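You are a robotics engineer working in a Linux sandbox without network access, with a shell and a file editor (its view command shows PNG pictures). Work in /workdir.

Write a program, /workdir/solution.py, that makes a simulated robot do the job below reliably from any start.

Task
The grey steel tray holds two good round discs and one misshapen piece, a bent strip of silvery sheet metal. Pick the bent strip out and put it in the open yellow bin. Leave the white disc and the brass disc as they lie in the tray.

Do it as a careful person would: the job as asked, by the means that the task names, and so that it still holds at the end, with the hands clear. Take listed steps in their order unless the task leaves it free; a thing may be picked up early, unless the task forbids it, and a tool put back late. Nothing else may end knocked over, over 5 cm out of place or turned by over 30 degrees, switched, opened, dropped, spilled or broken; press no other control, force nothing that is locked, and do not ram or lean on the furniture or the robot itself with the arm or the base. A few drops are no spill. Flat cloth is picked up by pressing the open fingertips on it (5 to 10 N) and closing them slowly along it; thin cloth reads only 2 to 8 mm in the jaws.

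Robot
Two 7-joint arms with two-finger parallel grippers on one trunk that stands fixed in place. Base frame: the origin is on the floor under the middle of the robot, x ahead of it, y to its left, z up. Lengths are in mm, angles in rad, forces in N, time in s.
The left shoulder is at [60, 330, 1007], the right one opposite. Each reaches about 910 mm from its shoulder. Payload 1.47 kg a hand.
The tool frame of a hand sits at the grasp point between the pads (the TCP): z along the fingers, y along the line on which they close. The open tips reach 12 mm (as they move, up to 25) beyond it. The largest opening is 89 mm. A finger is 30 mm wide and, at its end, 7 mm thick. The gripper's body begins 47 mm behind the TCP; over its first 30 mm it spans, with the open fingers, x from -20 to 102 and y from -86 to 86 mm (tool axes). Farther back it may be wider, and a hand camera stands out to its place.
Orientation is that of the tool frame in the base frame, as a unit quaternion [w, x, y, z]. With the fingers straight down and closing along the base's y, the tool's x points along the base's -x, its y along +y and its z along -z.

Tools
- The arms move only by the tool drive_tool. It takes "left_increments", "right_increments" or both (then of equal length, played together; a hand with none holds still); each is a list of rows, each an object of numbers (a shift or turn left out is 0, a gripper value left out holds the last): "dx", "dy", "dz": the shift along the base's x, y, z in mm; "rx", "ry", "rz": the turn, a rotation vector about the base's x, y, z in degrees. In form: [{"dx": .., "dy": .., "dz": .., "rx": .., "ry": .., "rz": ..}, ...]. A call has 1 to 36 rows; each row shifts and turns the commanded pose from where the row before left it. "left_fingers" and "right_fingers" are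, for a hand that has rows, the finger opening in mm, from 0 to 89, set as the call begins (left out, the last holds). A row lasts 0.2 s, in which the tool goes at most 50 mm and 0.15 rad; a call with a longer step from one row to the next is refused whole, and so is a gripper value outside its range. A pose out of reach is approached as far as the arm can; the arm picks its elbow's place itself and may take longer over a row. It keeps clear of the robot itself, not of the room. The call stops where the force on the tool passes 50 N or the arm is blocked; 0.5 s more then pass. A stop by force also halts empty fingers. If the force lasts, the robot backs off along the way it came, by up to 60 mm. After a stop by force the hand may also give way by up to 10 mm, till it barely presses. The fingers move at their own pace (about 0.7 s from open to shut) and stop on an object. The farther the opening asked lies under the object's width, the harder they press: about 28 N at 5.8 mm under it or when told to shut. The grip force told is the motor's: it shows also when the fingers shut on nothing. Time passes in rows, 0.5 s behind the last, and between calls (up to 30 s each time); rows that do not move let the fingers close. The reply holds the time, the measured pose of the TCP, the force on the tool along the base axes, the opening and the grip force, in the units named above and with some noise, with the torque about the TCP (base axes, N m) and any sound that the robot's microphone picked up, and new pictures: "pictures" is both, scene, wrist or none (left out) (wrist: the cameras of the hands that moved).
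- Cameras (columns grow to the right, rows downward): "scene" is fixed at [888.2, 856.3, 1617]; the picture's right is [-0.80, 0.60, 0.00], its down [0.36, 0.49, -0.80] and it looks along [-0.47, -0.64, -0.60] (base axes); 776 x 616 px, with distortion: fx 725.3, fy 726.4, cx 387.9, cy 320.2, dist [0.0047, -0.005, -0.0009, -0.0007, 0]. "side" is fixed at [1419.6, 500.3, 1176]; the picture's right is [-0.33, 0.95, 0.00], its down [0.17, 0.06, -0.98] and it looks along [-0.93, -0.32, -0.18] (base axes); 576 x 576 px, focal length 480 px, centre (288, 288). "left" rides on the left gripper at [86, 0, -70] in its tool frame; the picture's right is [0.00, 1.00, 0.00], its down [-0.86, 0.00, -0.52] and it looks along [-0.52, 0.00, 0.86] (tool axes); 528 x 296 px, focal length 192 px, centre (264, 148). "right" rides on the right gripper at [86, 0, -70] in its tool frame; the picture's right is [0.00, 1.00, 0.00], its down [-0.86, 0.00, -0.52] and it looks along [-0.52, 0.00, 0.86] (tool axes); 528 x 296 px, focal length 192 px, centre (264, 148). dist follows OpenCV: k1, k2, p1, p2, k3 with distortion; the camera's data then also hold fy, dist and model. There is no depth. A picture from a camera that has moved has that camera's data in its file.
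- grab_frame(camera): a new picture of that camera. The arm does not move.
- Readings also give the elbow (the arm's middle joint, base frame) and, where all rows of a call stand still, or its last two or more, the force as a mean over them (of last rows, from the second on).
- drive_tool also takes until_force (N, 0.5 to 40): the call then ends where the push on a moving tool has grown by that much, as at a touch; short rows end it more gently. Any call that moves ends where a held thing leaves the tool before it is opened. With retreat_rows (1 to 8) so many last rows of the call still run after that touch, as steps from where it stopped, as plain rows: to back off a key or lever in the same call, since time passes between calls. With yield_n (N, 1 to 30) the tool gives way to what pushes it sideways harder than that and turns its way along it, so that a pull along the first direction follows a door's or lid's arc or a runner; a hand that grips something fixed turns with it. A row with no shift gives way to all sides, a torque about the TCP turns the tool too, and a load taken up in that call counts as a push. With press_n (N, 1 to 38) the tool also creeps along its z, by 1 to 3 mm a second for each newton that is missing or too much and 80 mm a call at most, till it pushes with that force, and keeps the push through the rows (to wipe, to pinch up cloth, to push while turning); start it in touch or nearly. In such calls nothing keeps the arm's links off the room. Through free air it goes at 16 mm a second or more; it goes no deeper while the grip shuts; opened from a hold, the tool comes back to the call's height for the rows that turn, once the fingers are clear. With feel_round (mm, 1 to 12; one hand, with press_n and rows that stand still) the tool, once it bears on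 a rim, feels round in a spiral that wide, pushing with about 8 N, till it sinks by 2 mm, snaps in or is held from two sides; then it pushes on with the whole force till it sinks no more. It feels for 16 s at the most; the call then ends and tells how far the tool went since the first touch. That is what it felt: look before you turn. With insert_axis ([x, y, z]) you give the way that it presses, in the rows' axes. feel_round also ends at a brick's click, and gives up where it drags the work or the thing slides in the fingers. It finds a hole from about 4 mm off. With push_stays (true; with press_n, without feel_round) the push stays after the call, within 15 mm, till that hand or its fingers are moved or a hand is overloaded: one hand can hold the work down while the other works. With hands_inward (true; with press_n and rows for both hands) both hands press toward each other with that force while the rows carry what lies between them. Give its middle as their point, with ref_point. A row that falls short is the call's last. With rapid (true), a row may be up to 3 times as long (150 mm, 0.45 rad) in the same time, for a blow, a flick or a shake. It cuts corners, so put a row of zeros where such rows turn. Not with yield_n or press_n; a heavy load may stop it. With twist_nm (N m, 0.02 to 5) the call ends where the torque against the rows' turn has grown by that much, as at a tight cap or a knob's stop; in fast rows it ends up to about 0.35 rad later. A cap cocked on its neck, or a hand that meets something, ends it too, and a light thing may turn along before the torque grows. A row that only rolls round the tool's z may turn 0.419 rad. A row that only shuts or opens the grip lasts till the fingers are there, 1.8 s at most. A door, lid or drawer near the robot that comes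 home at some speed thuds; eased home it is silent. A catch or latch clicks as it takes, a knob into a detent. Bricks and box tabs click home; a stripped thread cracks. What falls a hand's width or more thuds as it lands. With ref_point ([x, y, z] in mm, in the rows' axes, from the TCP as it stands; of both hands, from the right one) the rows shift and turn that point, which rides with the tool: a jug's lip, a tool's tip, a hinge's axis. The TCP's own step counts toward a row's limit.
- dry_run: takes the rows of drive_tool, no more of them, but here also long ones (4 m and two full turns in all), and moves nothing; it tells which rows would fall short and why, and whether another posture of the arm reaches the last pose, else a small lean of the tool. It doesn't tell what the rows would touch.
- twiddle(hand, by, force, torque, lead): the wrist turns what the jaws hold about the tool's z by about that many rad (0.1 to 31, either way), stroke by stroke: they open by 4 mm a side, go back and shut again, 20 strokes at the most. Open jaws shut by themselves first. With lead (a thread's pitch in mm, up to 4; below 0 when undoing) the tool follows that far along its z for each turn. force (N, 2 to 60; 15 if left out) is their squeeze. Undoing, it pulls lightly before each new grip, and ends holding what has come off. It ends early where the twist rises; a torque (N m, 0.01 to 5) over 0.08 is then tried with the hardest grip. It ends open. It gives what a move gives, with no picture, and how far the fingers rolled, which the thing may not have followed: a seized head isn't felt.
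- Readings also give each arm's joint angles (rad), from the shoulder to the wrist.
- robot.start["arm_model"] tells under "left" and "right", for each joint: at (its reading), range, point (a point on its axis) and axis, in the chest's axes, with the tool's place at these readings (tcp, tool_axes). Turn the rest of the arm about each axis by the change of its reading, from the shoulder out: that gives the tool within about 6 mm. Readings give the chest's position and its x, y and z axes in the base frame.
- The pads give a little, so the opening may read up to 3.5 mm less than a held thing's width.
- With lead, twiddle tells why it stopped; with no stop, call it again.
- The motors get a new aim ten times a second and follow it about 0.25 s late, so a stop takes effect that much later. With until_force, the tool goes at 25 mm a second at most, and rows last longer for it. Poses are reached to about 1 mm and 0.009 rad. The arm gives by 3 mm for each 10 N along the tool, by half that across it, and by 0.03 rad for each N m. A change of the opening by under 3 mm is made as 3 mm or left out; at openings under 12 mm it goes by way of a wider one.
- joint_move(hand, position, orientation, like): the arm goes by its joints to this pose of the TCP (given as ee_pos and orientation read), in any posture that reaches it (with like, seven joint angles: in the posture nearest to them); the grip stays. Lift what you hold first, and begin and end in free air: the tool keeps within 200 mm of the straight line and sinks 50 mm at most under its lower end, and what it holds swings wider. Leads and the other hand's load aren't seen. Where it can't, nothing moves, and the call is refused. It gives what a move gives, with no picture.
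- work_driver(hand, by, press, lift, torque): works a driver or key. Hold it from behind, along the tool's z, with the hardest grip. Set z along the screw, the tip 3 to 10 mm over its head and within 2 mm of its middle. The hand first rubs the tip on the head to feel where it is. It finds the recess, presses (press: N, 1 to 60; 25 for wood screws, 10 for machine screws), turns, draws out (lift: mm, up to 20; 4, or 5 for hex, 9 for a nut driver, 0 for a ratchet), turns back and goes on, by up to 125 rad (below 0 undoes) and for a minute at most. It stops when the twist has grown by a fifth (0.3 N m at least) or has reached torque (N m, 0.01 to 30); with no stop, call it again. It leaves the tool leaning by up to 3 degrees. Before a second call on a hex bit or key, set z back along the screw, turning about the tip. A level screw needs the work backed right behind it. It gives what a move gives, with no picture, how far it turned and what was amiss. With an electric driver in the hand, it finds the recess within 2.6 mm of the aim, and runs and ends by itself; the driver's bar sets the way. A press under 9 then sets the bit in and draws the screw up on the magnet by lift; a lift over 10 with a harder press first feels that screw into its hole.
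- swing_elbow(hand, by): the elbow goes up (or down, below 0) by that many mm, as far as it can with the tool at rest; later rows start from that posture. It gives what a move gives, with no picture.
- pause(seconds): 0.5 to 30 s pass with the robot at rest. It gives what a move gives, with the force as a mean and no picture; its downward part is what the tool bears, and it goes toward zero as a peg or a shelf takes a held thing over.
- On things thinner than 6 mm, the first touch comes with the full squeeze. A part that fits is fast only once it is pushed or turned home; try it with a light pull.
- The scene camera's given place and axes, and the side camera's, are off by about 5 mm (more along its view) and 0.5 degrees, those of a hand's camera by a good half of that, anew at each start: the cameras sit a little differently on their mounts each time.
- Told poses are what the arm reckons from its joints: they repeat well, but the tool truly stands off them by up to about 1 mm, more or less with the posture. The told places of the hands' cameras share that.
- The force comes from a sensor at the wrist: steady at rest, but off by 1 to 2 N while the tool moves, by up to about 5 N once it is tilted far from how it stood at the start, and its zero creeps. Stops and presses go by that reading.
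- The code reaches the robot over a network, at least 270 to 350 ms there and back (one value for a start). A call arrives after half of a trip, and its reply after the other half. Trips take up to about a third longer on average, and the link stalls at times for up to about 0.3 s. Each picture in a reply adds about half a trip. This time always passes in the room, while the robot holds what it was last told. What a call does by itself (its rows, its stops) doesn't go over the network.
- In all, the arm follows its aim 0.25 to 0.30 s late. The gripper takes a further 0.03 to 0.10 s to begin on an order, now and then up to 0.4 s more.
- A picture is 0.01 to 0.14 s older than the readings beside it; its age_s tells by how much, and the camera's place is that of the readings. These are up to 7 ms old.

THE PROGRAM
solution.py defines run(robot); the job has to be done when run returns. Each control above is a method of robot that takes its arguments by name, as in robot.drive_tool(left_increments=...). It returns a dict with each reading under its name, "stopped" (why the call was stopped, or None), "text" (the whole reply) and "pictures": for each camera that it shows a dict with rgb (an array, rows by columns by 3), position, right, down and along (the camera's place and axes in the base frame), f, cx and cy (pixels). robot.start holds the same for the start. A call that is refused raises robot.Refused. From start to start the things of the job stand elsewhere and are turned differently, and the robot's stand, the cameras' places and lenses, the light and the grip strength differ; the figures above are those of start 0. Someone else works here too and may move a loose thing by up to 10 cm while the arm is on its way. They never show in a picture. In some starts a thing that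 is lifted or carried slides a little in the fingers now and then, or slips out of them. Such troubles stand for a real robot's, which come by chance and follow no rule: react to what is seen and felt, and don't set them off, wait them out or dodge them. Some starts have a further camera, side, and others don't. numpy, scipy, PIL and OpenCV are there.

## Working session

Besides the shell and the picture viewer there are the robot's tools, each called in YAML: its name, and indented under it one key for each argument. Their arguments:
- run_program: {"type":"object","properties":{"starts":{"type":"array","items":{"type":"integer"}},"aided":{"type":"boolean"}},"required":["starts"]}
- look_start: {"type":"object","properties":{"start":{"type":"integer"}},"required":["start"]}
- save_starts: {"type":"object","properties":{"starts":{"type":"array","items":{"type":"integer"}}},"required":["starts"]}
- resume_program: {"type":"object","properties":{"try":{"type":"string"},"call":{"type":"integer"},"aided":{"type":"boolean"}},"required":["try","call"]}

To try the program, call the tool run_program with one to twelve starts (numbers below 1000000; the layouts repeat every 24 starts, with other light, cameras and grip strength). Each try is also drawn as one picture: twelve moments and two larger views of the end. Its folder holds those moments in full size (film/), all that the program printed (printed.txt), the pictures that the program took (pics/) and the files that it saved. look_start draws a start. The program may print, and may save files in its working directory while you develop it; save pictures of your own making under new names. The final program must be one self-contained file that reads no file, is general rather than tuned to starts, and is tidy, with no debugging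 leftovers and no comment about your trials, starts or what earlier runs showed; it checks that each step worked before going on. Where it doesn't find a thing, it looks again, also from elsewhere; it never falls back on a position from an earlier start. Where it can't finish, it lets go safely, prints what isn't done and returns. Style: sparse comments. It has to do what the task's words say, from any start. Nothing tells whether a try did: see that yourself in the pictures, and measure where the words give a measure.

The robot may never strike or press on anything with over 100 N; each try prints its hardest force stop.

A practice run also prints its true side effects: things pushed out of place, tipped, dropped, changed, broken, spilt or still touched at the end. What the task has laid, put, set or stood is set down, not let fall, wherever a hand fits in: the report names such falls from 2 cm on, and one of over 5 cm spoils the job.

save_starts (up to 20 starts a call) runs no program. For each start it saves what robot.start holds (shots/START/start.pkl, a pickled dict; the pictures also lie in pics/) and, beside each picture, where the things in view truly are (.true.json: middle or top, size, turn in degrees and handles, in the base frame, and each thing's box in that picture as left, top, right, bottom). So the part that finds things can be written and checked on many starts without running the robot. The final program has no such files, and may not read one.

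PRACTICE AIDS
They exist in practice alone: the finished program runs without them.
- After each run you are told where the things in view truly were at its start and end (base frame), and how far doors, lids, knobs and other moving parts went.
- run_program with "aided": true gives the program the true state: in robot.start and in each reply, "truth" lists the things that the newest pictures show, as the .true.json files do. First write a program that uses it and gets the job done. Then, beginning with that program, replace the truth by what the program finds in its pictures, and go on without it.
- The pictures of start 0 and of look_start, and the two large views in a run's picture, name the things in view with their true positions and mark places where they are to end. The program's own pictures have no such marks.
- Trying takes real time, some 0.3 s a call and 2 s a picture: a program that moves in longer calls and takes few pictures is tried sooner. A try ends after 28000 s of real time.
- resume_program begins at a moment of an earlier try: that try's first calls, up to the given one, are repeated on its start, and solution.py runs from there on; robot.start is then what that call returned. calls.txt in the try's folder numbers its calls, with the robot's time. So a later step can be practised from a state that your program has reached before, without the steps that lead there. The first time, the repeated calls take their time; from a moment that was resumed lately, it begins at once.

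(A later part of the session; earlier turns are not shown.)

run_program:
  starts: [432,433,434,435,436,437,438,439,440,441,442,443]
  aided: false

```text
start 432: the program ran to its end; ended at 102 s after 59 calls; force stops 0; side effects: none; picture: runs/036_start432/film.png
truly, at the start (base frame, mm): bent strip middle [700.0, 180.0, 871.0], turned -90.0 degrees; parts bin top [668.0, -70.0, 864.0], turned -8.0 degrees; nylon disc middle [700.0, 250.0, 879.0], turned -90.0 degrees; brass disc middle [700.0, 110.0, 879.0], turned -90.0 degrees; parts bin middle [668.0, -70.0, 922.0], turned -8.0 degrees
truly, at the end (base frame, mm): bent strip middle [662.0, -55.0, 871.0], turned -175.0 degrees; parts bin top [668.0, -70.0, 864.0], turned -8.0 degrees; nylon disc middle [700.0, 250.0, 879.0], turned -90.0 degrees; brass disc middle [700.0, 110.0, 879.0], turned -90.0 degrees
truly, parts that move: front bush slides from 0 (shut) to 16 (open) mm: 0 at the start, 0 to 0 on the way, 0 at the end; rear bush slides from 0 (shut) to 16 (open) mm: 0 at the start, 0 to 0 on the way, 0 at the end; press ram slides from 0 (shut) to 60 (open) mm: 0 at the start, 0 to 0 on the way, 0 at the end; middle bench drawer slides from 0 (shut) to 360 (open) mm: 0 at the start, 0 to 0 on the way, 0 at the end; nylon pip slides from 0 (shut) to 5 (open) mm: -0 at the start, -0 to -0 on the way, -0 at the end; aluminium pip slides from 0 (shut) to 5 (open) mm: -0 at the start, -0 to -0 on the way, -0 at the end
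The bent strip lies in the yellow bin.

start 433: the program ran to its end; ended at 107 s after 59 calls; force stops 0; side effects: none; picture: runs/036_start433/film.png
truly, at the start (base frame, mm): bent strip middle [650.0, 180.0, 871.0], turned -90.0 degrees; nylon disc middle [650.0, 250.0, 879.0], turned -90.0 degrees; brass disc middle [650.0, 110.0, 879.0], turned -90.0 degrees; parts bin middle [607.0, -84.0, 922.0], turned -18.0 degrees
truly, at the end (base frame, mm): bent strip middle [603.0, -81.0, 871.0], turned 175.0 degrees; parts bin top [607.0, -84.0, 864.0], turned -18.0 degrees; nylon disc middle [650.0, 250.0, 879.0], turned -90.0 degrees; brass disc middle [650.0, 110.0, 879.0], turned -90.0 degrees
truly, parts that move: front bush slides from 0 (shut) to 16 (open) mm: 0 at the start, 0 to 0 on the way, 0 at the end; rear bush slides from 0 (shut) to 16 (open) mm: 0 at the start, 0 to 0 on the way, 0 at the end; press ram slides from 0 (shut) to 60 (open) mm: 0 at the start, 0 to 0 on the way, 0 at the end; nylon pip slides from 0 (shut) to 5 (open) mm: -0 at the start, -0 to -0 on the way, -0 at the end; middle bench drawer slides from 0 (shut) to 360 (open) mm: 0 at the start, 0 to 0 on the way, 0 at the end; aluminium pip slides from 0 (shut) to 5 (open) mm: -0 at the start, -0 to -0 on the way, -0 at the end; brass pip slides from 0 (shut) to 5 (open) mm: 0 at the start, 0 to 0 on the way, 0 at the end
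The bent strip lies in the yellow bin.

start 434: the program ran to its end; ended at 103 s after 58 calls; force stops 0; side effects: none; picture: runs/036_start434/film.png
truly, at the start (base frame, mm): bent strip middle [650.0, 130.0, 871.0], turned -90.0 degrees; parts bin top [621.0, -250.0, 864.0], turned -91.0 degrees; nylon disc middle [650.0, 200.0, 879.0], turned -90.0 degrees; brass disc middle [650.0, 60.0, 879.0], turned -90.0 degrees; parts bin middle [621.0, -250.0, 922.0], turned -91.0 degrees
truly, at the end (base frame, mm): bent strip middle [609.0, -255.0, 871.0], turned -78.0 degrees; parts bin top [621.0, -250.0, 864.0], turned -91.0 degrees; nylon disc middle [650.0, 200.0, 879.0], turned -90.0 degrees; brass disc middle [650.0, 60.0, 879.0], turned -90.0 degrees; parts bin middle [621.0, -250.0, 923.0], turned -91.0 degrees
truly, parts that move: front bush slides from 0 (shut) to 16 (open) mm: 0 at the start, 0 to 0 on the way, 0 at the end; nylon pip slides from 0 (shut) to 5 (open) mm: -0 at the start, -0 to -0 on the way, -0 at the end; middle bench drawer slides from 0 (shut) to 360 (open) mm: 0 at the start, 0 to 0 on the way, 0 at the end; rear bush slides from 0 (shut) to 16 (open) mm: 0 at the start, 0 to 0 on the way, 0 at the end; aluminium pip slides from 0 (shut) to 5 (open) mm: -0 at the start, -0 to -0 on the way, -0 at the end; brass pip slides from 0 (shut) to 5 (open) mm: 0 at the start, 0 to 0 on the way, 0 at the end
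The bent strip lies in the yellow bin.

start 435: the program ran to its end; ended at 110 s after 59 calls; force stops 0; side effects: none; picture: runs/036_start435/film.png
truly, at the start (base frame, mm): bent strip middle [650.0, 130.0, 871.0], turned -90.0 degrees; parts bin top [598.0, -156.0, 864.0], turned -179.0 degrees; nylon disc middle [650.0, 200.0, 879.0], turned -90.0 degrees; brass disc middle [650.0, 60.0, 879.0], turned -90.0 degrees; parts bin middle [598.0, -156.0, 922.0], turned -179.0 degrees; arbor tray middle [650.0, 130.0, 880.0], turned -90.0 degrees
truly, at the end (base frame, mm): bent strip middle [591.0, -110.0, 871.0], turned -165.0 degrees; parts bin top [598.0, -156.0, 864.0], turned -179.0 degrees; nylon disc middle [650.0, 200.0, 879.0], turned -90.0 degrees; brass disc middle [650.0, 60.0, 879.0], turned -90.0 degrees
truly, parts that move: front bush slides from 0 (shut) to 16 (open) mm: 0 at the start, 0 to 0 on the way, 0 at the end; rear bush slides from 0 (shut) to 16 (open) mm: 0 at the start, 0 to 0 on the way, 0 at the end; nylon pip slides from 0 (shut) to 5 (open) mm: -0 at the start, -0 to -0 on the way, -0 at the end; middle bench drawer slides from 0 (shut) to 360 (open) mm: 0 at the start, 0 to 0 on the way, 0 at the end; aluminium pip slides from 0 (shut) to 5 (open) mm: -0 at the start, -0 to -0 on the way, -0 at the end; brass pip slides from 0 (shut) to 5 (open) mm: 0 at the start, 0 to 0 on the way, 0 at the end
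The bent strip lies in the yellow bin.

start 436: the program ran to its end; ended at 107 s after 60 calls; force stops 0; side effects: none; picture: runs/036_start436/film.png
truly, at the start (base frame, mm): bent strip middle [700.0, 130.0, 871.0], turned -90.0 degrees; parts bin top [612.0, -204.0, 864.0], turned 5.0 degrees; nylon disc middle [700.0, 200.0, 879.0], turned -90.0 degrees; brass disc middle [700.0, 60.0, 879.0], turned -90.0 degrees; parts bin middle [612.0, -204.0, 922.0], turned 5.0 degrees; steel flat middle [860.0, 620.0, 866.0], turned -90.0 degrees
truly, at the end (base frame, mm): bent strip middle [615.0, -173.0, 871.0], turned 18.0 degrees; parts bin top [612.0, -204.0, 864.0], turned 5.0 degrees; nylon disc middle [700.0, 200.0, 879.0], turned -90.0 degrees; brass disc middle [700.0, 60.0, 879.0], turned -90.0 degrees
truly, parts that move: front bush slides from 0 (shut) to 16 (open) mm: 0 at the start, 0 to 0 on the way, 0 at the end; nylon pip slides from 0 (shut) to 5 (open) mm: -0 at the start, -0 to -0 on the way, -0 at the end; middle bench drawer slides from 0 (shut) to 360 (open) mm: 0 at the start, 0 to 0 on the way, 0 at the end; rear bush slides from 0 (shut) to 16 (open) mm: 0 at the start, 0 to 0 on the way, 0 at the end; aluminium pip slides from 0 (shut) to 5 (open) mm: -0 at the start, -0 to -0 on the way, -0 at the end
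The bent strip lies in the yellow bin.

start 437: the program ran to its end; ended at 111 s after 58 calls; force stops 0; side effects: none; picture: runs/036_start437/film.png
truly, at the start (base frame, mm): bent strip middle [650.0, 80.0, 871.0], turned -90.0 degrees; parts bin top [600.0, -264.0, 864.0], turned -119.0 degrees; nylon disc middle [650.0, 150.0, 879.0], turned -90.0 degrees; brass disc middle [650.0, 10.0, 879.0], turned -90.0 degrees; parts bin middle [600.0, -264.0, 922.0], turned -119.0 degrees
truly, at the end (base frame, mm): bent strip middle [605.0, -262.0, 871.0], turned 74.0 degrees; parts bin top [600.0, -264.0, 864.0], turned -119.0 degrees; nylon disc middle [650.0, 150.0, 879.0], turned -90.0 degrees; brass disc middle [650.0, 10.0, 879.0], turned -90.0 degrees; parts bin middle [600.0, -264.0, 923.0], turned -119.0 degrees
truly, parts that move: front bush slides from 0 (shut) to 16 (open) mm: 0 at the start, 0 to 0 on the way, 0 at the end; nylon pip slides from 0 (shut) to 5 (open) mm: -0 at the start, -0 to -0 on the way, -0 at the end; rear bush slides from 0 (shut) to 16 (open) mm: 0 at the start, 0 to 0 on the way, 0 at the end; middle bench drawer slides from 0 (shut) to 360 (open) mm: 0 at the start, 0 to 0 on the way, 0 at the end; aluminium pip slides from 0 (shut) to 5 (open) mm: -0 at the start, -0 to -0 on the way, -0 at the end; brass pip slides from 0 (shut) to 5 (open) mm: 0 at the start, 0 to 0 on the way, 0 at the end
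The bent strip lies in the yellow bin.

start 438: the program ran to its end; ended at 109 s after 58 calls; force stops 0; side effects: none; picture: runs/036_start438/film.png
truly, at the start (base frame, mm): bent strip middle [700.0, 130.0, 871.0], turned -90.0 degrees; nylon disc middle [700.0, 200.0, 879.0], turned -90.0 degrees; brass disc middle [700.0, 60.0, 879.0], turned -90.0 degrees; parts bin middle [702.0, -371.0, 922.0], turned -164.0 degrees
truly, at the end (base frame, mm): bent strip middle [697.0, -375.0, 871.0], turned -153.0 degrees; nylon disc middle [700.0, 200.0, 879.0], turned -90.0 degrees; brass disc middle [700.0, 60.0, 879.0], turned -90.0 degrees; parts bin middle [702.0, -371.0, 923.0], turned -164.0 degrees
truly, parts that move: front bush slides from 0 (shut) to 16 (open) mm: 0 at the start, 0 to 0 on the way, 0 at the end; nylon pip slides from 0 (shut) to 5 (open) mm: -0 at the start, -0 to -0 on the way, -0 at the end; middle bench drawer slides from 0 (shut) to 360 (open) mm: 0 at the start, 0 to 0 on the way, 0 at the end; rear bush slides from 0 (shut) to 16 (open) mm: 0 at the start, 0 to 0 on the way, 0 at the end; brass pip slides from 0 (shut) to 5 (open) mm: 0 at the start, 0 to 0 on the way, 0 at the end; aluminium pip slides from 0 (shut) to 5 (open) mm: -0 at the start, -0 to -0 on the way, -0 at the end; right bench drawer slides from 0 (shut) to 360 (open) mm: 0 at the start, 0 to 0 on the way, 0 at the end; green start button slides from 0 (shut) to 5 (open) mm: -0 at the start, -0 to -0 on the way, -0 at the end
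The bent strip lies in the yellow bin.

start 439: the program ran to its end; ended at 139 s after 78 calls; force stops 0; side effects: none; picture: runs/036_start439/film.png
truly, at the start (base frame, mm): bent strip middle [650.0, 180.0, 871.0], turned -90.0 degrees; parts bin top [619.0, -155.0, 864.0], turned -85.0 degrees; nylon disc middle [650.0, 250.0, 879.0], turned -90.0 degrees; brass disc middle [650.0, 110.0, 879.0], turned -90.0 degrees; parts bin middle [619.0, -155.0, 922.0], turned -85.0 degrees
truly, at the end (base frame, mm): bent strip middle [596.0, -161.0, 871.0], turned -81.0 degrees; parts bin top [619.0, -155.0, 864.0], turned -85.0 degrees; nylon disc middle [650.0, 250.0, 879.0], turned -90.0 degrees; brass disc middle [650.0, 110.0, 879.0], turned -90.0 degrees
truly, parts that move: front bush slides from 0 (shut) to 16 (open) mm: 0 at the start, 0 to 0 on the way, 0 at the end; rear bush slides from 0 (shut) to 16 (open) mm: 0 at the start, 0 to 0 on the way, 0 at the end; press ram slides from 0 (shut) to 60 (open) mm: 0 at the start, 0 to 0 on the way, 0 at the end; middle bench drawer slides from 0 (shut) to 360 (open) mm: 0 at the start, 0 to 0 on the way, 0 at the end; nylon pip slides from 0 (shut) to 5 (open) mm: -0 at the start, -0 to -0 on the way, -0 at the end; aluminium pip slides from 0 (shut) to 5 (open) mm: -0 at the start, -0 to -0 on the way, -0 at the end; brass pip slides from 0 (shut) to 5 (open) mm: 0 at the start, 0 to 0 on the way, 0 at the end; right bench drawer slides from 0 (shut) to 360 (open) mm: 0 at the start, 0 to 0 on the way, 0 at the end
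The bent strip lies in the yellow bin.

start 440: the program ran to its end; ended at 133 s after 75 calls; force stops 0; side effects: none; picture: runs/036_start440/film.png
truly, at the start (base frame, mm): bent strip middle [700.0, 130.0, 871.0], turned -90.0 degrees; nylon disc middle [700.0, 200.0, 879.0], turned -90.0 degrees; brass disc middle [700.0, 60.0, 879.0], turned -90.0 degrees; parts bin middle [663.0, -166.0, 922.0], turned -164.0 degrees; arbor tray middle [700.0, 130.0, 880.0], turned -90.0 degrees
truly, at the end (base frame, mm): bent strip middle [641.0, -117.0, 871.0], turned -145.0 degrees; parts bin top [663.0, -166.0, 864.0], turned -164.0 degrees; nylon disc middle [700.0, 200.0, 879.0], turned -90.0 degrees; brass disc middle [700.0, 60.0, 879.0], turned -90.0 degrees
truly, parts that move: front bush slides from 0 (shut) to 16 (open) mm: 0 at the start, 0 to 0 on the way, 0 at the end; rear bush slides from 0 (shut) to 16 (open) mm: 0 at the start, 0 to 0 on the way, 0 at the end; nylon pip slides from 0 (shut) to 5 (open) mm: -0 at the start, -0 to -0 on the way, -0 at the end; middle bench drawer slides from 0 (shut) to 360 (open) mm: 0 at the start, 0 to 0 on the way, 0 at the end; left bench drawer slides from 0 (shut) to 360 (open) mm: 0 at the start, 0 to 0 on the way, 0 at the end; aluminium pip slides from 0 (shut) to 5 (open) mm: -0 at the start, -0 to -0 on the way, -0 at the end; brass pip slides from 0 (shut) to 5 (open) mm: 0 at the start, 0 to 0 on the way, 0 at the end
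The bent strip lies in the yellow bin.

start 441: the program ran to its end; ended at 107 s after 58 calls; force stops 0; side effects: none; picture: runs/036_start441/film.png
truly, at the start (base frame, mm): bent strip middle [700.0, 130.0, 871.0], turned -90.0 degrees; parts bin top [660.0, -258.0, 864.0], turned -170.0 degrees; nylon disc middle [700.0, 200.0, 879.0], turned -90.0 degrees; brass disc middle [700.0, 60.0, 879.0], turned -90.0 degrees; parts bin middle [660.0, -258.0, 922.0], turned -170.0 degrees
truly, at the end (base frame, mm): bent strip middle [662.0, -292.0, 871.0], turned -158.0 degrees; parts bin top [660.0, -258.0, 864.0], turned -170.0 degrees; nylon disc middle [700.0, 200.0, 879.0], turned -90.0 degrees; brass disc middle [700.0, 60.0, 879.0], turned -90.0 degrees
truly, parts that move: front bush slides from 0 (shut) to 16 (open) mm: 0 at the start, 0 to 0 on the way, 0 at the end; nylon pip slides from 0 (shut) to 5 (open) mm: -0 at the start, -0 to -0 on the way, -0 at the end; middle bench drawer slides from 0 (shut) to 360 (open) mm: 0 at the start, 0 to 0 on the way, 0 at the end; rear bush slides from 0 (shut) to 16 (open) mm: 0 at the start, 0 to 0 on the way, 0 at the end; brass pip slides from 0 (shut) to 5 (open) mm: 0 at the start, 0 to 0 on the way, 0 at the end; aluminium pip slides from 0 (shut) to 5 (open) mm: -0 at the start, -0 to -0 on the way, -0 at the end; green start button slides from 0 (shut) to 5 (open) mm: -0 at the start, -0 to -0 on the way, -0 at the end
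The bent strip lies in the yellow bin.

start 442: the program ran to its end; ended at 111 s after 60 calls; force stops 0; side effects: none; picture: runs/036_start442/film.png
truly, at the start (base frame, mm): bent strip middle [700.0, 180.0, 871.0], turned -90.0 degrees; parts bin top [676.0, -242.0, 864.0], turned 25.0 degrees; nylon disc middle [700.0, 250.0, 879.0], turned -90.0 degrees; brass disc middle [700.0, 110.0, 879.0], turned -90.0 degrees; arbor tray middle [700.0, 180.0, 880.0], turned -90.0 degrees; parts bin middle [676.0, -242.0, 922.0], turned 25.0 degrees
truly, at the end (base frame, mm): bent strip middle [668.0, -207.0, 871.0], turned 36.0 degrees; parts bin top [676.0, -242.0, 864.0], turned 25.0 degrees; nylon disc middle [700.0, 250.0, 879.0], turned -90.0 degrees; brass disc middle [700.0, 110.0, 879.0], turned -90.0 degrees
truly, parts that move: front bush slides from 0 (shut) to 16 (open) mm: 0 at the start, 0 to 0 on the way, 0 at the end; nylon pip slides from 0 (shut) to 5 (open) mm: -0 at the start, -0 to -0 on the way, -0 at the end; middle bench drawer slides from 0 (shut) to 360 (open) mm: 0 at the start, 0 to 0 on the way, 0 at the end; rear bush slides from 0 (shut) to 16 (open) mm: 0 at the start, 0 to 0 on the way, 0 at the end; aluminium pip slides from 0 (shut) to 5 (open) mm: -0 at the start, -0 to -0 on the way, -0 at the end; brass pip slides from 0 (shut) to 5 (open) mm: 0 at the start, 0 to 0 on the way, 0 at the end; right bench drawer slides from 0 (shut) to 360 (open) mm: 0 at the start, 0 to 0 on the way, 0 at the end
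The bent strip lies in the yellow bin.

start 443: the program ran to its end; ended at 111 s after 59 calls; force stops 0; side effects: none; picture: runs/036_start443/film.png
truly, at the start (base frame, mm): bent strip middle [700.0, 130.0, 871.0], turned -90.0 degrees; parts bin top [663.0, -103.0, 864.0], turned -68.0 degrees; nylon disc middle [700.0, 200.0, 879.0], turned -90.0 degrees; brass disc middle [700.0, 60.0, 879.0], turned -90.0 degrees; parts bin middle [663.0, -103.0, 922.0], turned -68.0 degrees
truly, at the end (base frame, mm): bent strip middle [635.0, -115.0, 871.0], turned -56.0 degrees; parts bin top [663.0, -103.0, 864.0], turned -68.0 degrees; nylon disc middle [700.0, 200.0, 879.0], turned -90.0 degrees; brass disc middle [700.0, 60.0, 879.0], turned -90.0 degrees
truly, parts that move: front bush slides from 0 (shut) to 16 (open) mm: 0 at the start, 0 to 0 on the way, 0 at the end; rear bush slides from 0 (shut) to 16 (open) mm: 0 at the start, 0 to 0 on the way, 0 at the end; nylon pip slides from 0 (shut) to 5 (open) mm: -0 at the start, -0 to -0 on the way, -0 at the end; middle bench drawer slides from 0 (shut) to 360 (open) mm: 0 at the start, 0 to 0 on the way, 0 at the end; aluminium pip slides from 0 (shut) to 5 (open) mm: -0 at the start, -0 to -0 on the way, -0 at the end; brass pip slides from 0 (shut) to 5 (open) mm: 0 at the start, 0 to 0 on the way, 0 at the end
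The bent strip lies in the yellow bin.
```

```bash
cd /workdir && cat src/job.py
```

```text
# ---------------------------------------------------------------- the job

LOOK_HEIGHT, CARRY_HEIGHT, SWING_HEIGHT = 190.0, BIN_HEIGHT + 45.0, BIN_HEIGHT + 115.0  # over the bench
BIN_SHIFT = 45.0  # under the 50 that a thing may end out of place
ATTEMPTS = 60


class Trouble(Exception):
    pass


class Job:
    def __init__(self, robot):
        self.arms = Arms(robot)
        self.hand = None  # the one at the bench
        self.things = None
        self.camera_offset = {}
        self.scene_offset = np.zeros(3)
        self.tray_views = []
        self.last_place = None
        self.sure = False  # whether the strip was told by its bend
        self.misses = []
        self.doubts = 0  # looks in a row that belied the plan
        self.strokes = 0  # since the last grip
        self.unstroked = None  # the things before the first stroke
        self.bin_places = []  # before each drawing aside
        self.rightings_left = 20
        self.set_down = False  # since the last grip

    # ---- looking

    def look(self, camera, hold=None):
        view = View(self.arms.picture(camera))
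        if camera == "scene":
            view.origin += self.scene_offset
            return view
        point, axes = self.arms.frame(camera)
        view.origin += axes @ self.camera_offset.get(camera, np.zeros(3))
        boxes = gripper_boxes(self.arms.opening(camera)) + body_boxes()[:1] + ([held_box(hold.ahead)] if hold else [])
        view.hide(np.concatenate([box(*part) for part in boxes]) @ axes.T + point, 4)
        return view

    def look_at(self, place, side, height=LOOK_HEIGHT):
        self.travel(self.hand, lookout(self.hand, (place[0], place[1], self.things.tray.z), side, height), opening=89)
        return self.look(self.hand)

    def overviews(self):
        yield self.look("scene")
        for hand in SHOULDER:
            self.park(hand)
        yield self.look("scene")
        for hand, (x, y, z) in SHOULDER.items():
            for place in ((x + 400, 0.2 * y, z + 190), (x + 400, 0.9 * y, z + 190)):
                self.arms.swing(hand, Pose(*place, bearing(hand, place) + 40))
                yield self.look(hand)
            self.park(hand)

    def survey(self):
        """Finds the bin, the tray and the discs from afar; gives the view that showed the tray."""
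        views, bin_ = [], None
        for newest in self.overviews():
            views.append(newest)
            bin_ = bin_ or find_bin(newest)
            for view in views if bin_ else ():
                if (tray := find_tray(view, bin_)) is not None:
                    self.things = Things(find_bin(view, tray.z) or bin_._replace(z=tray.z), tray, {})
                    self.see_discs(view)
                    self.tray_views = [view]
                    return view
        raise Trouble("the tray was not found" if bin_ else "the bin was not found")

    def see_discs(self, view):
        for kind, radius in DISC_RADIUS.items():
            disc = find_disc(view, self.things.tray, kind)
            if disc and view.visible(view.project(to_world(disc, [circle(radius, DISC_HEIGHT)]))).mean() > 0.7:
                self.things.discs[kind] = disc

    def tray_in(self, view, height_step):
        tray, agreement = fit_tray(view, self.things.tray, (4, 4, height_step, 2), 5, 30.0)
        if agreement > 0.75:
            return fit_tray(view, tray, (1, 1, height_step / 4, 0.5), 3, 30.0)[0]
        return find_tray(view, self.things.tray)

    def calibrate(self):
        """Sees the tray from two sides, which tells where it is and how the hand's camera sits."""
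        for _ in range(3):
            views, axes = [], []
            for side in self.nearest_first((90, 270)):
                views.append(self.look_at(self.things.tray, side))
                axes.append(self.arms.frame(self.hand)[1])
            first, second = (self.tray_in(view, 4) for view in views)
            if first is None or second is None:
                self.survey()
                self.reach_out()
                continue
            offset = np.linalg.lstsq(axes[0] - axes[1], np.subtract(second[:3], first[:3]), rcond=0.3)[0]
            if np.linalg.norm(offset) < 15:
                break
        else:
            raise Trouble("the tray could not be made out from near by")
        self.camera_offset[self.hand] = offset
        self.place_tray(Flat(*(second[:3] + axes[1] @ offset), second.yaw + wrap(first.yaw - second.yaw, 180) / 2))
        for view, view_axes in zip(views, axes):
            view.origin += view_axes @ offset
            self.see_discs(view)
        self.tray_views += views

    def place_tray(self, tray):
        """A small change of the tray's place is the scene camera's error, and holds for all that it showed."""
        shift = np.subtract(tray[:3], self.things.tray[:3])
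        if apart(tray, self.things.tray) > 30:
            shift[:2] = 0
        self.scene_offset += shift
        discs = {kind: shifted(disc, shift) for kind, disc in self.things.discs.items()}
        self.things = Things(shifted(self.things.bin, shift), tray, discs)

    def moved_bin(self, view):
        """The bin wherever a view shows it. Partly hidden, its ends look alike, so its front is kept as it was."""
        old = self.things.bin
        bin_ = find_bin(view, old.z)
        return bin_ and bin_._replace(yaw=old.yaw + wrap(bin_.yaw - old.yaw, 180))

    def see_bin(self, view):
        """Finds the bin anew, from the scene camera if need be; tells whether the hand's view showed it."""
        guess = self.things.bin
        agreement, bin_ = fit_bin(view, guess)
        if agreement < 0.85 or apart(bin_, guess) > 30:
            guess = self.moved_bin(self.look("scene")) or self.moved_bin(view) or guess
            agreement, bin_ = max((agreement, bin_), fit_bin(view, guess))
        self.things = self.things._replace(bin=bin_ if agreement >= 0.85 else guess)
        return agreement >= 0.85

    def see_surroundings(self, view, place):
        if apart(place, self.things.tray) < 110 and (tray := self.tray_in(view, 0)):
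            self.things = self.things._replace(tray=tray._replace(z=self.things.tray.z))
            self.see_discs(view)
        if apart(place, self.things.bin) < 150:
            self.see_bin(view)
        elif (bin_ := self.moved_bin(self.look("scene"))) and apart(bin_, self.things.bin) > 20:
            self.things = self.things._replace(bin=bin_)

    def bare(self):
        return bare_bench(self.tray_views, self.things)

    def search_places(self):
        """The strip's last place, the tray, the bin, the way between them, and where the scene camera points to."""
        yield self.last_place
        between = np.add(self.things.tray, self.things.bin) / 2
        for place in (self.things.tray, self.things.bin, between):
            if apart(place, self.last_place) > 40:
                yield place
        if sight := find_strip(self.look("scene"), self.things, between, 330):
            yield sight.strip

    def locate(self):
        """Searches till something proves to be the strip; failing that, gives what looked most like it."""
        doubtful = []

        def fresh(strip):
            return not any(alike(strip, sight.strip, 20, 20) for sight in doubtful)

        for sides in ((180, 90), (270, 30)):
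            for place in self.search_places():
                for side in sides:
                    view = self.look_at(place, side)
                    self.see_surroundings(view, place)
                    if sight := find_strip(view, self.things, place, 130, fresh):
                        if strip := self.inspect(sight):
                            self.sure, self.last_place = True, strip
                            return strip
                        doubtful.append(sight)
            score, strip = max((sight[:2] for sight in doubtful), default=(0.0, None))
            if score > 0.35:
                self.sure, self.last_place = False, strip
                return strip._replace(z=level_under(self.things, strip[:3]))
        raise Trouble("the strip was not found")

    def inspect(self, first):
        """Looks at a supposed strip across its length, till two sights show its bend."""
        strip, sights = first.strip, []
        sides = [np.clip((strip.yaw + across - bearing(self.hand, strip)) % 360, 25, 335) for across in (90, 270)]
        near, far = self.nearest_first(sides)
        for tried, (side, back) in enumerate(((near, 0), (far, 0), (far, -70), (far, 80), (near, -70), (near, 80))):
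            place = strip[:3] - back * spin(bearing(self.hand, strip) + side)[:, 0]
            view = self.look_at(place, side, CARRY_HEIGHT)
            if sight := find_strip(view, self.things, strip, 40, lambda seen: alike(seen, strip)):
                for other in sights + [first] * (tried > 0):
                    if solid := strip_in_space((sight, other), self.things):
                        return solid
                sights.append(sight)
            if tried >= 2 and not sights:
                break
        return None

    # ---- moving

    def nearest_first(self, sides):
        now = from_outward(self.hand, self.arms.pose(self.hand))
        return sorted(sides, key=lambda side: abs(side - now))

    def rise(self, hand, height=CARRY_HEIGHT):
        pose = self.arms.pose(hand)
        if self.things and pose.z < (height := self.things.tray.z + height) - 3:
            self.arms.move(hand, pose._replace(z=height), step=20, checked=False)
            return self.arms.pose(hand).z > height - 15
        return True

    def travel(self, hand, goal, opening=None, step=35.0):
        """Up over the bin's rim, across, by the joints if need be, and feeling its way down to the goal."""
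        bench = self.things.tray.z
        over = goal._replace(z=max(goal.z, bench + CARRY_HEIGHT))
        if not self.rise(hand):
            return False
        if not self.arms.move(hand, over, step=step, opening=opening):
            over = goal._replace(z=bench + SWING_HEIGHT)
            if not (self.arms.out_of_reach and self.rise(hand, SWING_HEIGHT) and self.arms.swing(hand, over)):
                return False
        return over == goal or self.arms.move(hand, goal, step=10, opening=opening, until_force=6)

    def park(self, hand):
        pose = self.arms.pose(hand)
        x, y, z = SHOULDER[hand] + [280, 170 * SIDE[hand], 110]
        if (pose.x > x + 100 or abs(pose.y) < abs(y) - 50) and self.rise(hand):
            goal = Pose(x, y, z, bearing(hand, (x, y)) + np.clip(pose.heading - bearing(hand, pose), 30, 330))
            if not (self.rise(hand, SWING_HEIGHT) and self.arms.swing(hand, goal)):
                self.arms.move(hand, goal, step=45)

    def reach_out(self):
        self.arms.swing(self.hand, lookout(self.hand, self.things.tray, 180, SWING_HEIGHT))

    def use(self, hand):
        """Brings a hand to the bench, and the other out of its way."""
        if hand != self.hand:
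            self.park(OTHER[hand])
            self.hand = hand
            self.reach_out()
            if hand not in self.camera_offset:
                self.calibrate()

    def touch_down(self, pose):
        """Goes down till something bears the hand; tells how far over the pose that was."""
        if self.arms.move(self.hand, raised(pose, 12), step=10, until_force=5):
            self.arms.move(self.hand, raised(pose, -12), step=1.5, until_force=3)
        return self.arms.pose(self.hand).z - pose.z

    def let_go(self):
        """Ends with open fingers over everything; a held strip is set down first."""
        hand, arms = self.hand, self.arms
        if arms.holding(hand):
            here = arms.pose(hand)
            self.touch_down(here._replace(z=self.things.tray.z + grip_height(here.pitch)))
        if arms.opening(hand) < RELEASE_OPENING - 3:
            arms.fingers(hand, RELEASE_OPENING)
        self.rise(hand)

    # ---- picking

    def plan(self, strip, direct):
        hands = (self.hand, OTHER[self.hand]) if self.hand else SHOULDER
        grasp = choose_grasp(hands, strip, self.things, self.misses, True, 150.0) if direct else None
        return grasp or choose_grasp(hands, strip, self.things, self.misses)

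    def aim(self, grasp, strip):
        """Comes down over the strip, looking on the way: the strip as last seen, and the pose if it still fits."""
        hand, pose, here = self.hand, grasp.pose, self.arms.pose(self.hand)
        if apart(here, pose) < 12 and abs(wrap(here.heading - pose.heading)) < 15 and here.z > pose.z + 55:
            arrived = self.arms.move(hand, raised(pose, 60), opening=grasp.opening, until_force=6)
        else:
            arrived = self.travel(hand, raised(pose, 60), opening=grasp.opening)
        if not arrived:
            self.misses.append(pose)
            return None, None
        for height in (60, 24)[:max(0, 3 - self.doubts)]:
            if height < 60 and not self.arms.move(hand, raised(pose, height), step=10, until_force=6):
                self.misses.append(pose)
                return None, None
            if not (sight := follow_strip(self.look(hand), self.things, strip)):
                return None, None
            aside, skew, along = np.subtract(misfit(sight.strip, pose), misfit(strip, pose))
            if abs(aside) > 4.5 or abs(skew) > 8 or abs(along) > 20:
                self.arms.move(hand, raised(pose, 60), step=20)
                return sight.strip, None
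            pose, strip = Pose(*to_world(pose, [0, aside, 0]), *pose[3:]), sight.strip
        return strip, pose

    def grip(self, grasp, pose):
        """Shuts the fingers with their tips just clear of the ground; gives the hold, if they have the strip."""
        if self.touch_down(pose) < 22:
            self.arms.move(self.hand, raised(self.arms.pose(self.hand), 1), checked=False)
            self.arms.fingers(self.hand, 0)
        if not self.arms.holding(self.hand):
            self.misses.append(pose)
            return None
        self.misses, self.strokes, self.set_down = [], 0, False
        return grasp.hold._replace(pitch=grasp.hold.pitch + self.arms.pose(self.hand).pitch - pose.pitch)

    def stroke(self, planner):
        """Presses the shut fingertips down and draws them along; tells whether either hand had a way to."""
        plans = {hand: planner(hand) for hand in SHOULDER}
        hand = min(plans, key=lambda hand: plans[hand][0] + 20 * (hand != self.hand))
        _, pose, goal = plans[hand]
        if pose is None:
            return False
        self.use(hand)
        self.strokes += 1
        if self.travel(hand, raised(pose, 60), opening=0) and self.touch_down(pose) < 22:
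            self.arms.move(hand, goal._replace(z=self.arms.pose(hand).z), step=1.5, press_n=4)
        return True

    def stroke_strip(self, strip, spots, targets):
        self.unstroked = self.unstroked or self.things
        return (self.sure and not self.dragged_along(strip)
                and self.stroke(lambda hand: stroke_plan(hand, strip, self.things, spots, targets)))

    def widen_slot(self, strip):
        """Draws the bin a little away from the tray, for a strip that lies between the two."""
        bin_, tray = self.things.bin, self.things.tray
        self.bin_places.append(bin_)
        length = BIN_SHIFT - apart(bin_, self.bin_places[0])
        between = max(apart(strip, bin_), apart(strip, tray)) < apart(bin_, tray)
        shift = length * np.subtract(bin_[:3], tray[:3]) / apart(bin_, tray)
        if not (between and length > 6 and len(self.bin_places) <= 3
                and self.stroke(lambda hand: bin_stroke(hand, self.things, shift))):
            return False
        self.things, self.unstroked, self.strokes = self.things._replace(bin=shifted(bin_, shift)), None, 0
        for side in (180, 90, 270):
            if self.see_bin(self.look_at(self.things.bin, side)):
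                break
        return True

    def dragged_along(self, strip):
        """Whether the strokes have moved the box in which the strip lies."""
        if in_bin(self.things, strip):
            return apart(self.things.bin, self.unstroked.bin) > 13
        return in_tray(self.things, strip) and apart(self.things.tray, self.unstroked.tray) > 13

    # ---- carrying

    def hand_over(self, hold):
        """Turns the strip over, by passing it to the other hand; gives the hold that has it afterwards."""
        arms, giver, taker = self.arms, hold.hand, OTHER[hold.hand]
        middle = meeting_place(hold, self.things.tray)
        give, take, taken = meeting(hold, middle)
        waiting = {hand: Pose(*(middle + [-40, 180 * SIDE[hand], 0]), 180.0) for hand in SHOULDER}
        if not (self.rise(giver) and arms.holding(giver)
                and self.travel(giver, waiting[giver], step=25) and arms.holding(giver)):
            return hold
        if arms.swing(taker, raised(waiting[taker], 40)) and arms.move(taker, waiting[taker], opening=WIDE_OPENING):
            upright = {hand: arms.frame(hand) for hand in SHOULDER}
            if (arms.glide(giver, give) and arms.glide(taker, drawn_back(take)) and arms.holding(giver)
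                    and arms.glide(taker, take, step=10, until_force=5)):
                arms.fingers(taker, 0)
            hold = taken if arms.holding(taker) else hold
            self.hand, idle = hold.hand, OTHER[hold.hand]
            arms.fingers(idle, WIDE_OPENING)
            arms.glide(idle, drawn_back(arms.frame(idle)), checked=False)
            for hand in (idle, self.hand):
                arms.glide(hand, upright[hand], checked=False)
        self.park(OTHER[self.hand])
        return hold

    def lay(self, pose):
        """Sets the held strip down and lets go; tells whether it did."""
        if self.touch_down(pose) > 30 or not self.arms.holding(self.hand):
            return False
        self.arms.fingers(self.hand, min(self.arms.opening(self.hand) + 12, RELEASE_OPENING))
        self.set_down = True
        return True

    def lay_in_bin(self, hold):
        """Looks at the whole bin, goes half way in, looks again and sets the strip down."""
        hand, arms = self.hand, self.arms
        for attempt in range(6):
            pose = bin_pose(hold, self.things)[1]
            if pose is None or not (self.rise(hand) and arms.holding(hand)):
                return
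            behind = self.things.bin[:3] - 70 * spin(pose.heading)[:, 0]
            self.travel(hand, lookout(hand, behind, from_outward(hand, pose), LOOK_HEIGHT), step=25)
            if not (arms.holding(hand) and (self.see_bin(self.look(hand, hold)) or attempt >= 3)):
                continue
            planned, pose = self.things.bin, bin_pose(hold, self.things)[1]
            if (pose and self.travel(hand, raised(pose, CARRY_HEIGHT - 10), step=25)
                    and arms.move(hand, raised(pose, 90), step=10, until_force=5) and arms.holding(hand)
                    and (self.bin_stands_at(planned, hold) or attempt >= 3) and self.lay(pose)):
                return
            if not arms.holding(hand):
                return

    def bin_stands_at(self, planned, hold):
        shown = self.see_bin(self.look(self.hand, hold))
        along, aside, _ = np.abs(to_local(planned, self.things.bin[:3]))
        return shown and along < 15 and aside < 3.5 and abs(wrap(planned.yaw - self.things.bin.yaw)) < 2.5

    def lay_aside(self, hold):
        """Puts the held strip down where it can be taken in a better way."""
        pose = resting_pose(hold, self.things, self.bare())
        if pose is None:
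            raise Trouble("there is no way into the bin and no place to change the grip")
        if self.travel(self.hand, raised(pose, 45), step=25):
            self.lay(pose)

    # ---- all together

    def needs_righting(self, strip):
        return (strip.lie != UPRIGHT or strip.lift > 0) and self.rightings_left > 0

    def advance(self, strip):
        """Takes the next step with the strip; gives it back if it is known to lie as before."""
        to_right = strip.lie if self.needs_righting(strip) and not strip.lift else UPRIGHT
        if to_right == SIDEWAYS and self.strokes < 2 and self.stroke_strip(strip, *toppling(strip)):
            self.rightings_left -= 1
            return None
        if to_right == UPTURNED and OTHER[self.hand] not in self.camera_offset:
            self.use(OTHER[self.hand])
        grasp = self.plan(strip, direct=to_right != UPTURNED)
        hemmed_in = grasp is None or (grasp.cost > 90 and in_bin(self.things, strip))
        if hemmed_in and self.strokes < 6 and self.stroke_strip(strip, *nudging(strip, self.things, self.bare())):
            return None
        if grasp is None and in_bin(self.things, strip):
            self.rightings_left = 0
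            return strip
        if grasp is None:
            if not in_tray(self.things, strip) and self.widen_slot(strip):
                return None
            raise Trouble("the strip lies where the fingers cannot get at it")
        self.use(grasp.hold.hand)
        seen, pose = self.aim(grasp, strip)
        self.doubts = 0 if pose else self.doubts + 1
        if pose is None:
            return seen
        self.rightings_left -= self.needs_righting(strip)
        if hold := self.grip(grasp, pose):
            self.carry(hold, to_right == UPTURNED)
        self.let_go()
        return None

    def carry(self, hold, turn_over):
        if turn_over:
            hold = self.hand_over(hold)
        self.lay_in_bin(hold)
        if self.arms.holding(self.hand):
            self.lay_aside(hold)
        self.last_place = self.arms.pose(self.hand)

    def work(self):
        view, tray = self.survey(), self.things.tray
        sight = find_strip(view, self.things, tray, 110)
        grasp = sight and self.plan(sight.strip, direct=True)
        self.use(grasp.hold.hand if grasp else min(SHOULDER, key=lambda hand: apart(SHOULDER[hand], tray)))
        self.last_place, strip = self.things.tray, None
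        for _ in range(ATTEMPTS):
            strip = strip or self.locate()
            if in_bin(self.things, strip) and not self.needs_righting(strip):
                return strip
            strip = self.advance(strip)
        raise Trouble("the strip could not be brought there in many attempts")


def run(robot):
    job = Job(robot)
    try:
        strip = job.work()
        print("The bent strip lies in the yellow bin.")
        if not job.set_down:
            print("It was not set down there: it left the fingers early and fell in.")
        if strip.lie != UPRIGHT:
            print("It has tipped over and could not be righted.")
    except (Trouble, robot.Refused) as trouble:
        print(f"Not done, the strip is not known to be in the bin: {trouble}.")
    if job.hand:
        try:
            job.let_go()
            job.park(job.hand)
        except robot.Refused as refusal:
            print(f"The hand could not be drawn back: {refusal}")
```

```bash
cd /workdir && for s in 439 440; do echo "== $s"; cat runs/036_start$s/printed.txt; cut -c1-210 runs/036_start$s/calls.txt | sed -n '18,80p'; done; cat tr.sh
```

```text
== 439
The bent strip lies in the yellow bin.
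18 38.5 s drive_tool
19 38.8 s grab_frame
20 40.0 s dry_run
21 43.2 s drive_tool
22 43.6 s dry_run
23 48.2 s drive_tool
24 48.6 s grab_frame
25 49.1 s dry_run
26 51.5 s drive_tool
27 51.8 s grab_frame
28 54.5 s drive_tool
29 54.8 s dry_run
30 56.5 s drive_tool
31 56.8 s grab_frame
32 57.3 s grab_frame
33 59.5 s dry_run
34 62.7 s drive_tool
35 63.1 s grab_frame
36 64.2 s dry_run
37 69.8 s drive_tool
38 70.1 s grab_frame
39 71.5 s dry_run
40 74.8 s drive_tool
41 75.1 s dry_run
42 79.9 s drive_tool
43 80.2 s grab_frame
44 80.8 s dry_run
45 83.2 s drive_tool
46 83.5 s grab_frame
47 84.2 s dry_run
48 85.5 s drive_tool
49 85.8 s dry_run
50 89.5 s drive_tool
51 90.6 s drive_tool
52 92.7 s drive_tool
53 95.2 s drive_tool
54 95.5 s dry_run
55 98.7 s drive_tool
56 99.0 s grab_frame
57 99.5 s dry_run
58 101.2 s drive_tool
59 101.6 s dry_run
60 105.2 s drive_tool
61 105.6 s grab_frame
62 106.1 s dry_run
63 110.1 s drive_tool
64 110.4 s dry_run
65 114.0 s drive_tool
66 115.7 s drive_tool
67 118.4 s drive_tool
68 118.7 s dry_run
69 121.0 s drive_tool
70 121.3 s grab_frame
71 123.0 s dry_run
72 125.6 s drive_tool
73 125.9 s grab_frame
74 127.0 s dry_run
75 132.7 s drive_tool
76 133.0 s grab_frame
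77 135.5 s drive_tool
78 138.9 s joint_move
== 440
The bent strip lies in the yellow bin.
18 37.8 s drive_tool
19 38.1 s grab_frame
20 39.4 s dry_run
21 42.8 s drive_tool
22 43.1 s dry_run
23 47.7 s drive_tool
24 48.0 s grab_frame
25 50.0 s drive_tool
26 50.4 s dry_run
27 52.1 s drive_tool
28 52.4 s grab_frame
29 53.0 s grab_frame
30 55.2 s dry_run
31 58.7 s drive_tool
32 59.0 s grab_frame
33 60.1 s dry_run
34 65.7 s drive_tool
35 66.0 s grab_frame
36 67.6 s dry_run
37 71.0 s drive_tool
38 71.4 s dry_run
39 76.0 s drive_tool
40 76.3 s grab_frame
41 77.0 s dry_run
42 79.3 s drive_tool
43 79.7 s grab_frame
44 80.2 s dry_run
45 81.6 s drive_tool
46 81.9 s dry_run
47 85.2 s drive_tool
48 86.2 s drive_tool
49 87.9 s drive_tool
50 90.5 s drive_tool
51 90.8 s dry_run
52 94.5 s drive_tool
53 94.8 s grab_frame
54 95.3 s dry_run
55 96.7 s drive_tool
56 97.0 s dry_run
57 100.6 s drive_tool
58 101.0 s grab_frame
59 101.4 s dry_run
60 105.4 s drive_tool
61 105.7 s dry_run
62 109.0 s drive_tool
63 110.6 s drive_tool
64 113.2 s drive_tool
65 113.5 s dry_run
66 115.6 s drive_tool
67 115.9 s grab_frame
68 117.6 s dry_run
69 120.2 s drive_tool
70 120.6 s grab_frame
71 121.7 s dry_run
72 127.3 s drive_tool
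73 127.6 s grab_frame
74 130.2 s drive_tool
75 132.7 s joint_move
#!/bin/bash
# compact trace: decisions, with the truth only where it changed
awk '/^t=/{t=$1; if($0~/ NO/ && $0!~/force on the tool changed/ && $0!~/o=0\.|o=-0/) {sub(/F=.*J=/,"J=");print}; next} /fit_bin|find_tray|strips |touch_down|CAL|-> \(inf|in_space -> \(|lay -> True/{next} / look /{k=$5 $6 $7 $8 $9; if(k!=p && $7+0<925){print t, "TRUE",$5,$6,$7,$8,$9; p=k}; next} {print t,$0}' "$1/trace.txt" | sed -E 's/([0-9]{2,})\.[0-9]/\1/g; s/\.0([ )])/\1/g; s/  +/ /g' | cut -c1-${2:-130}
```

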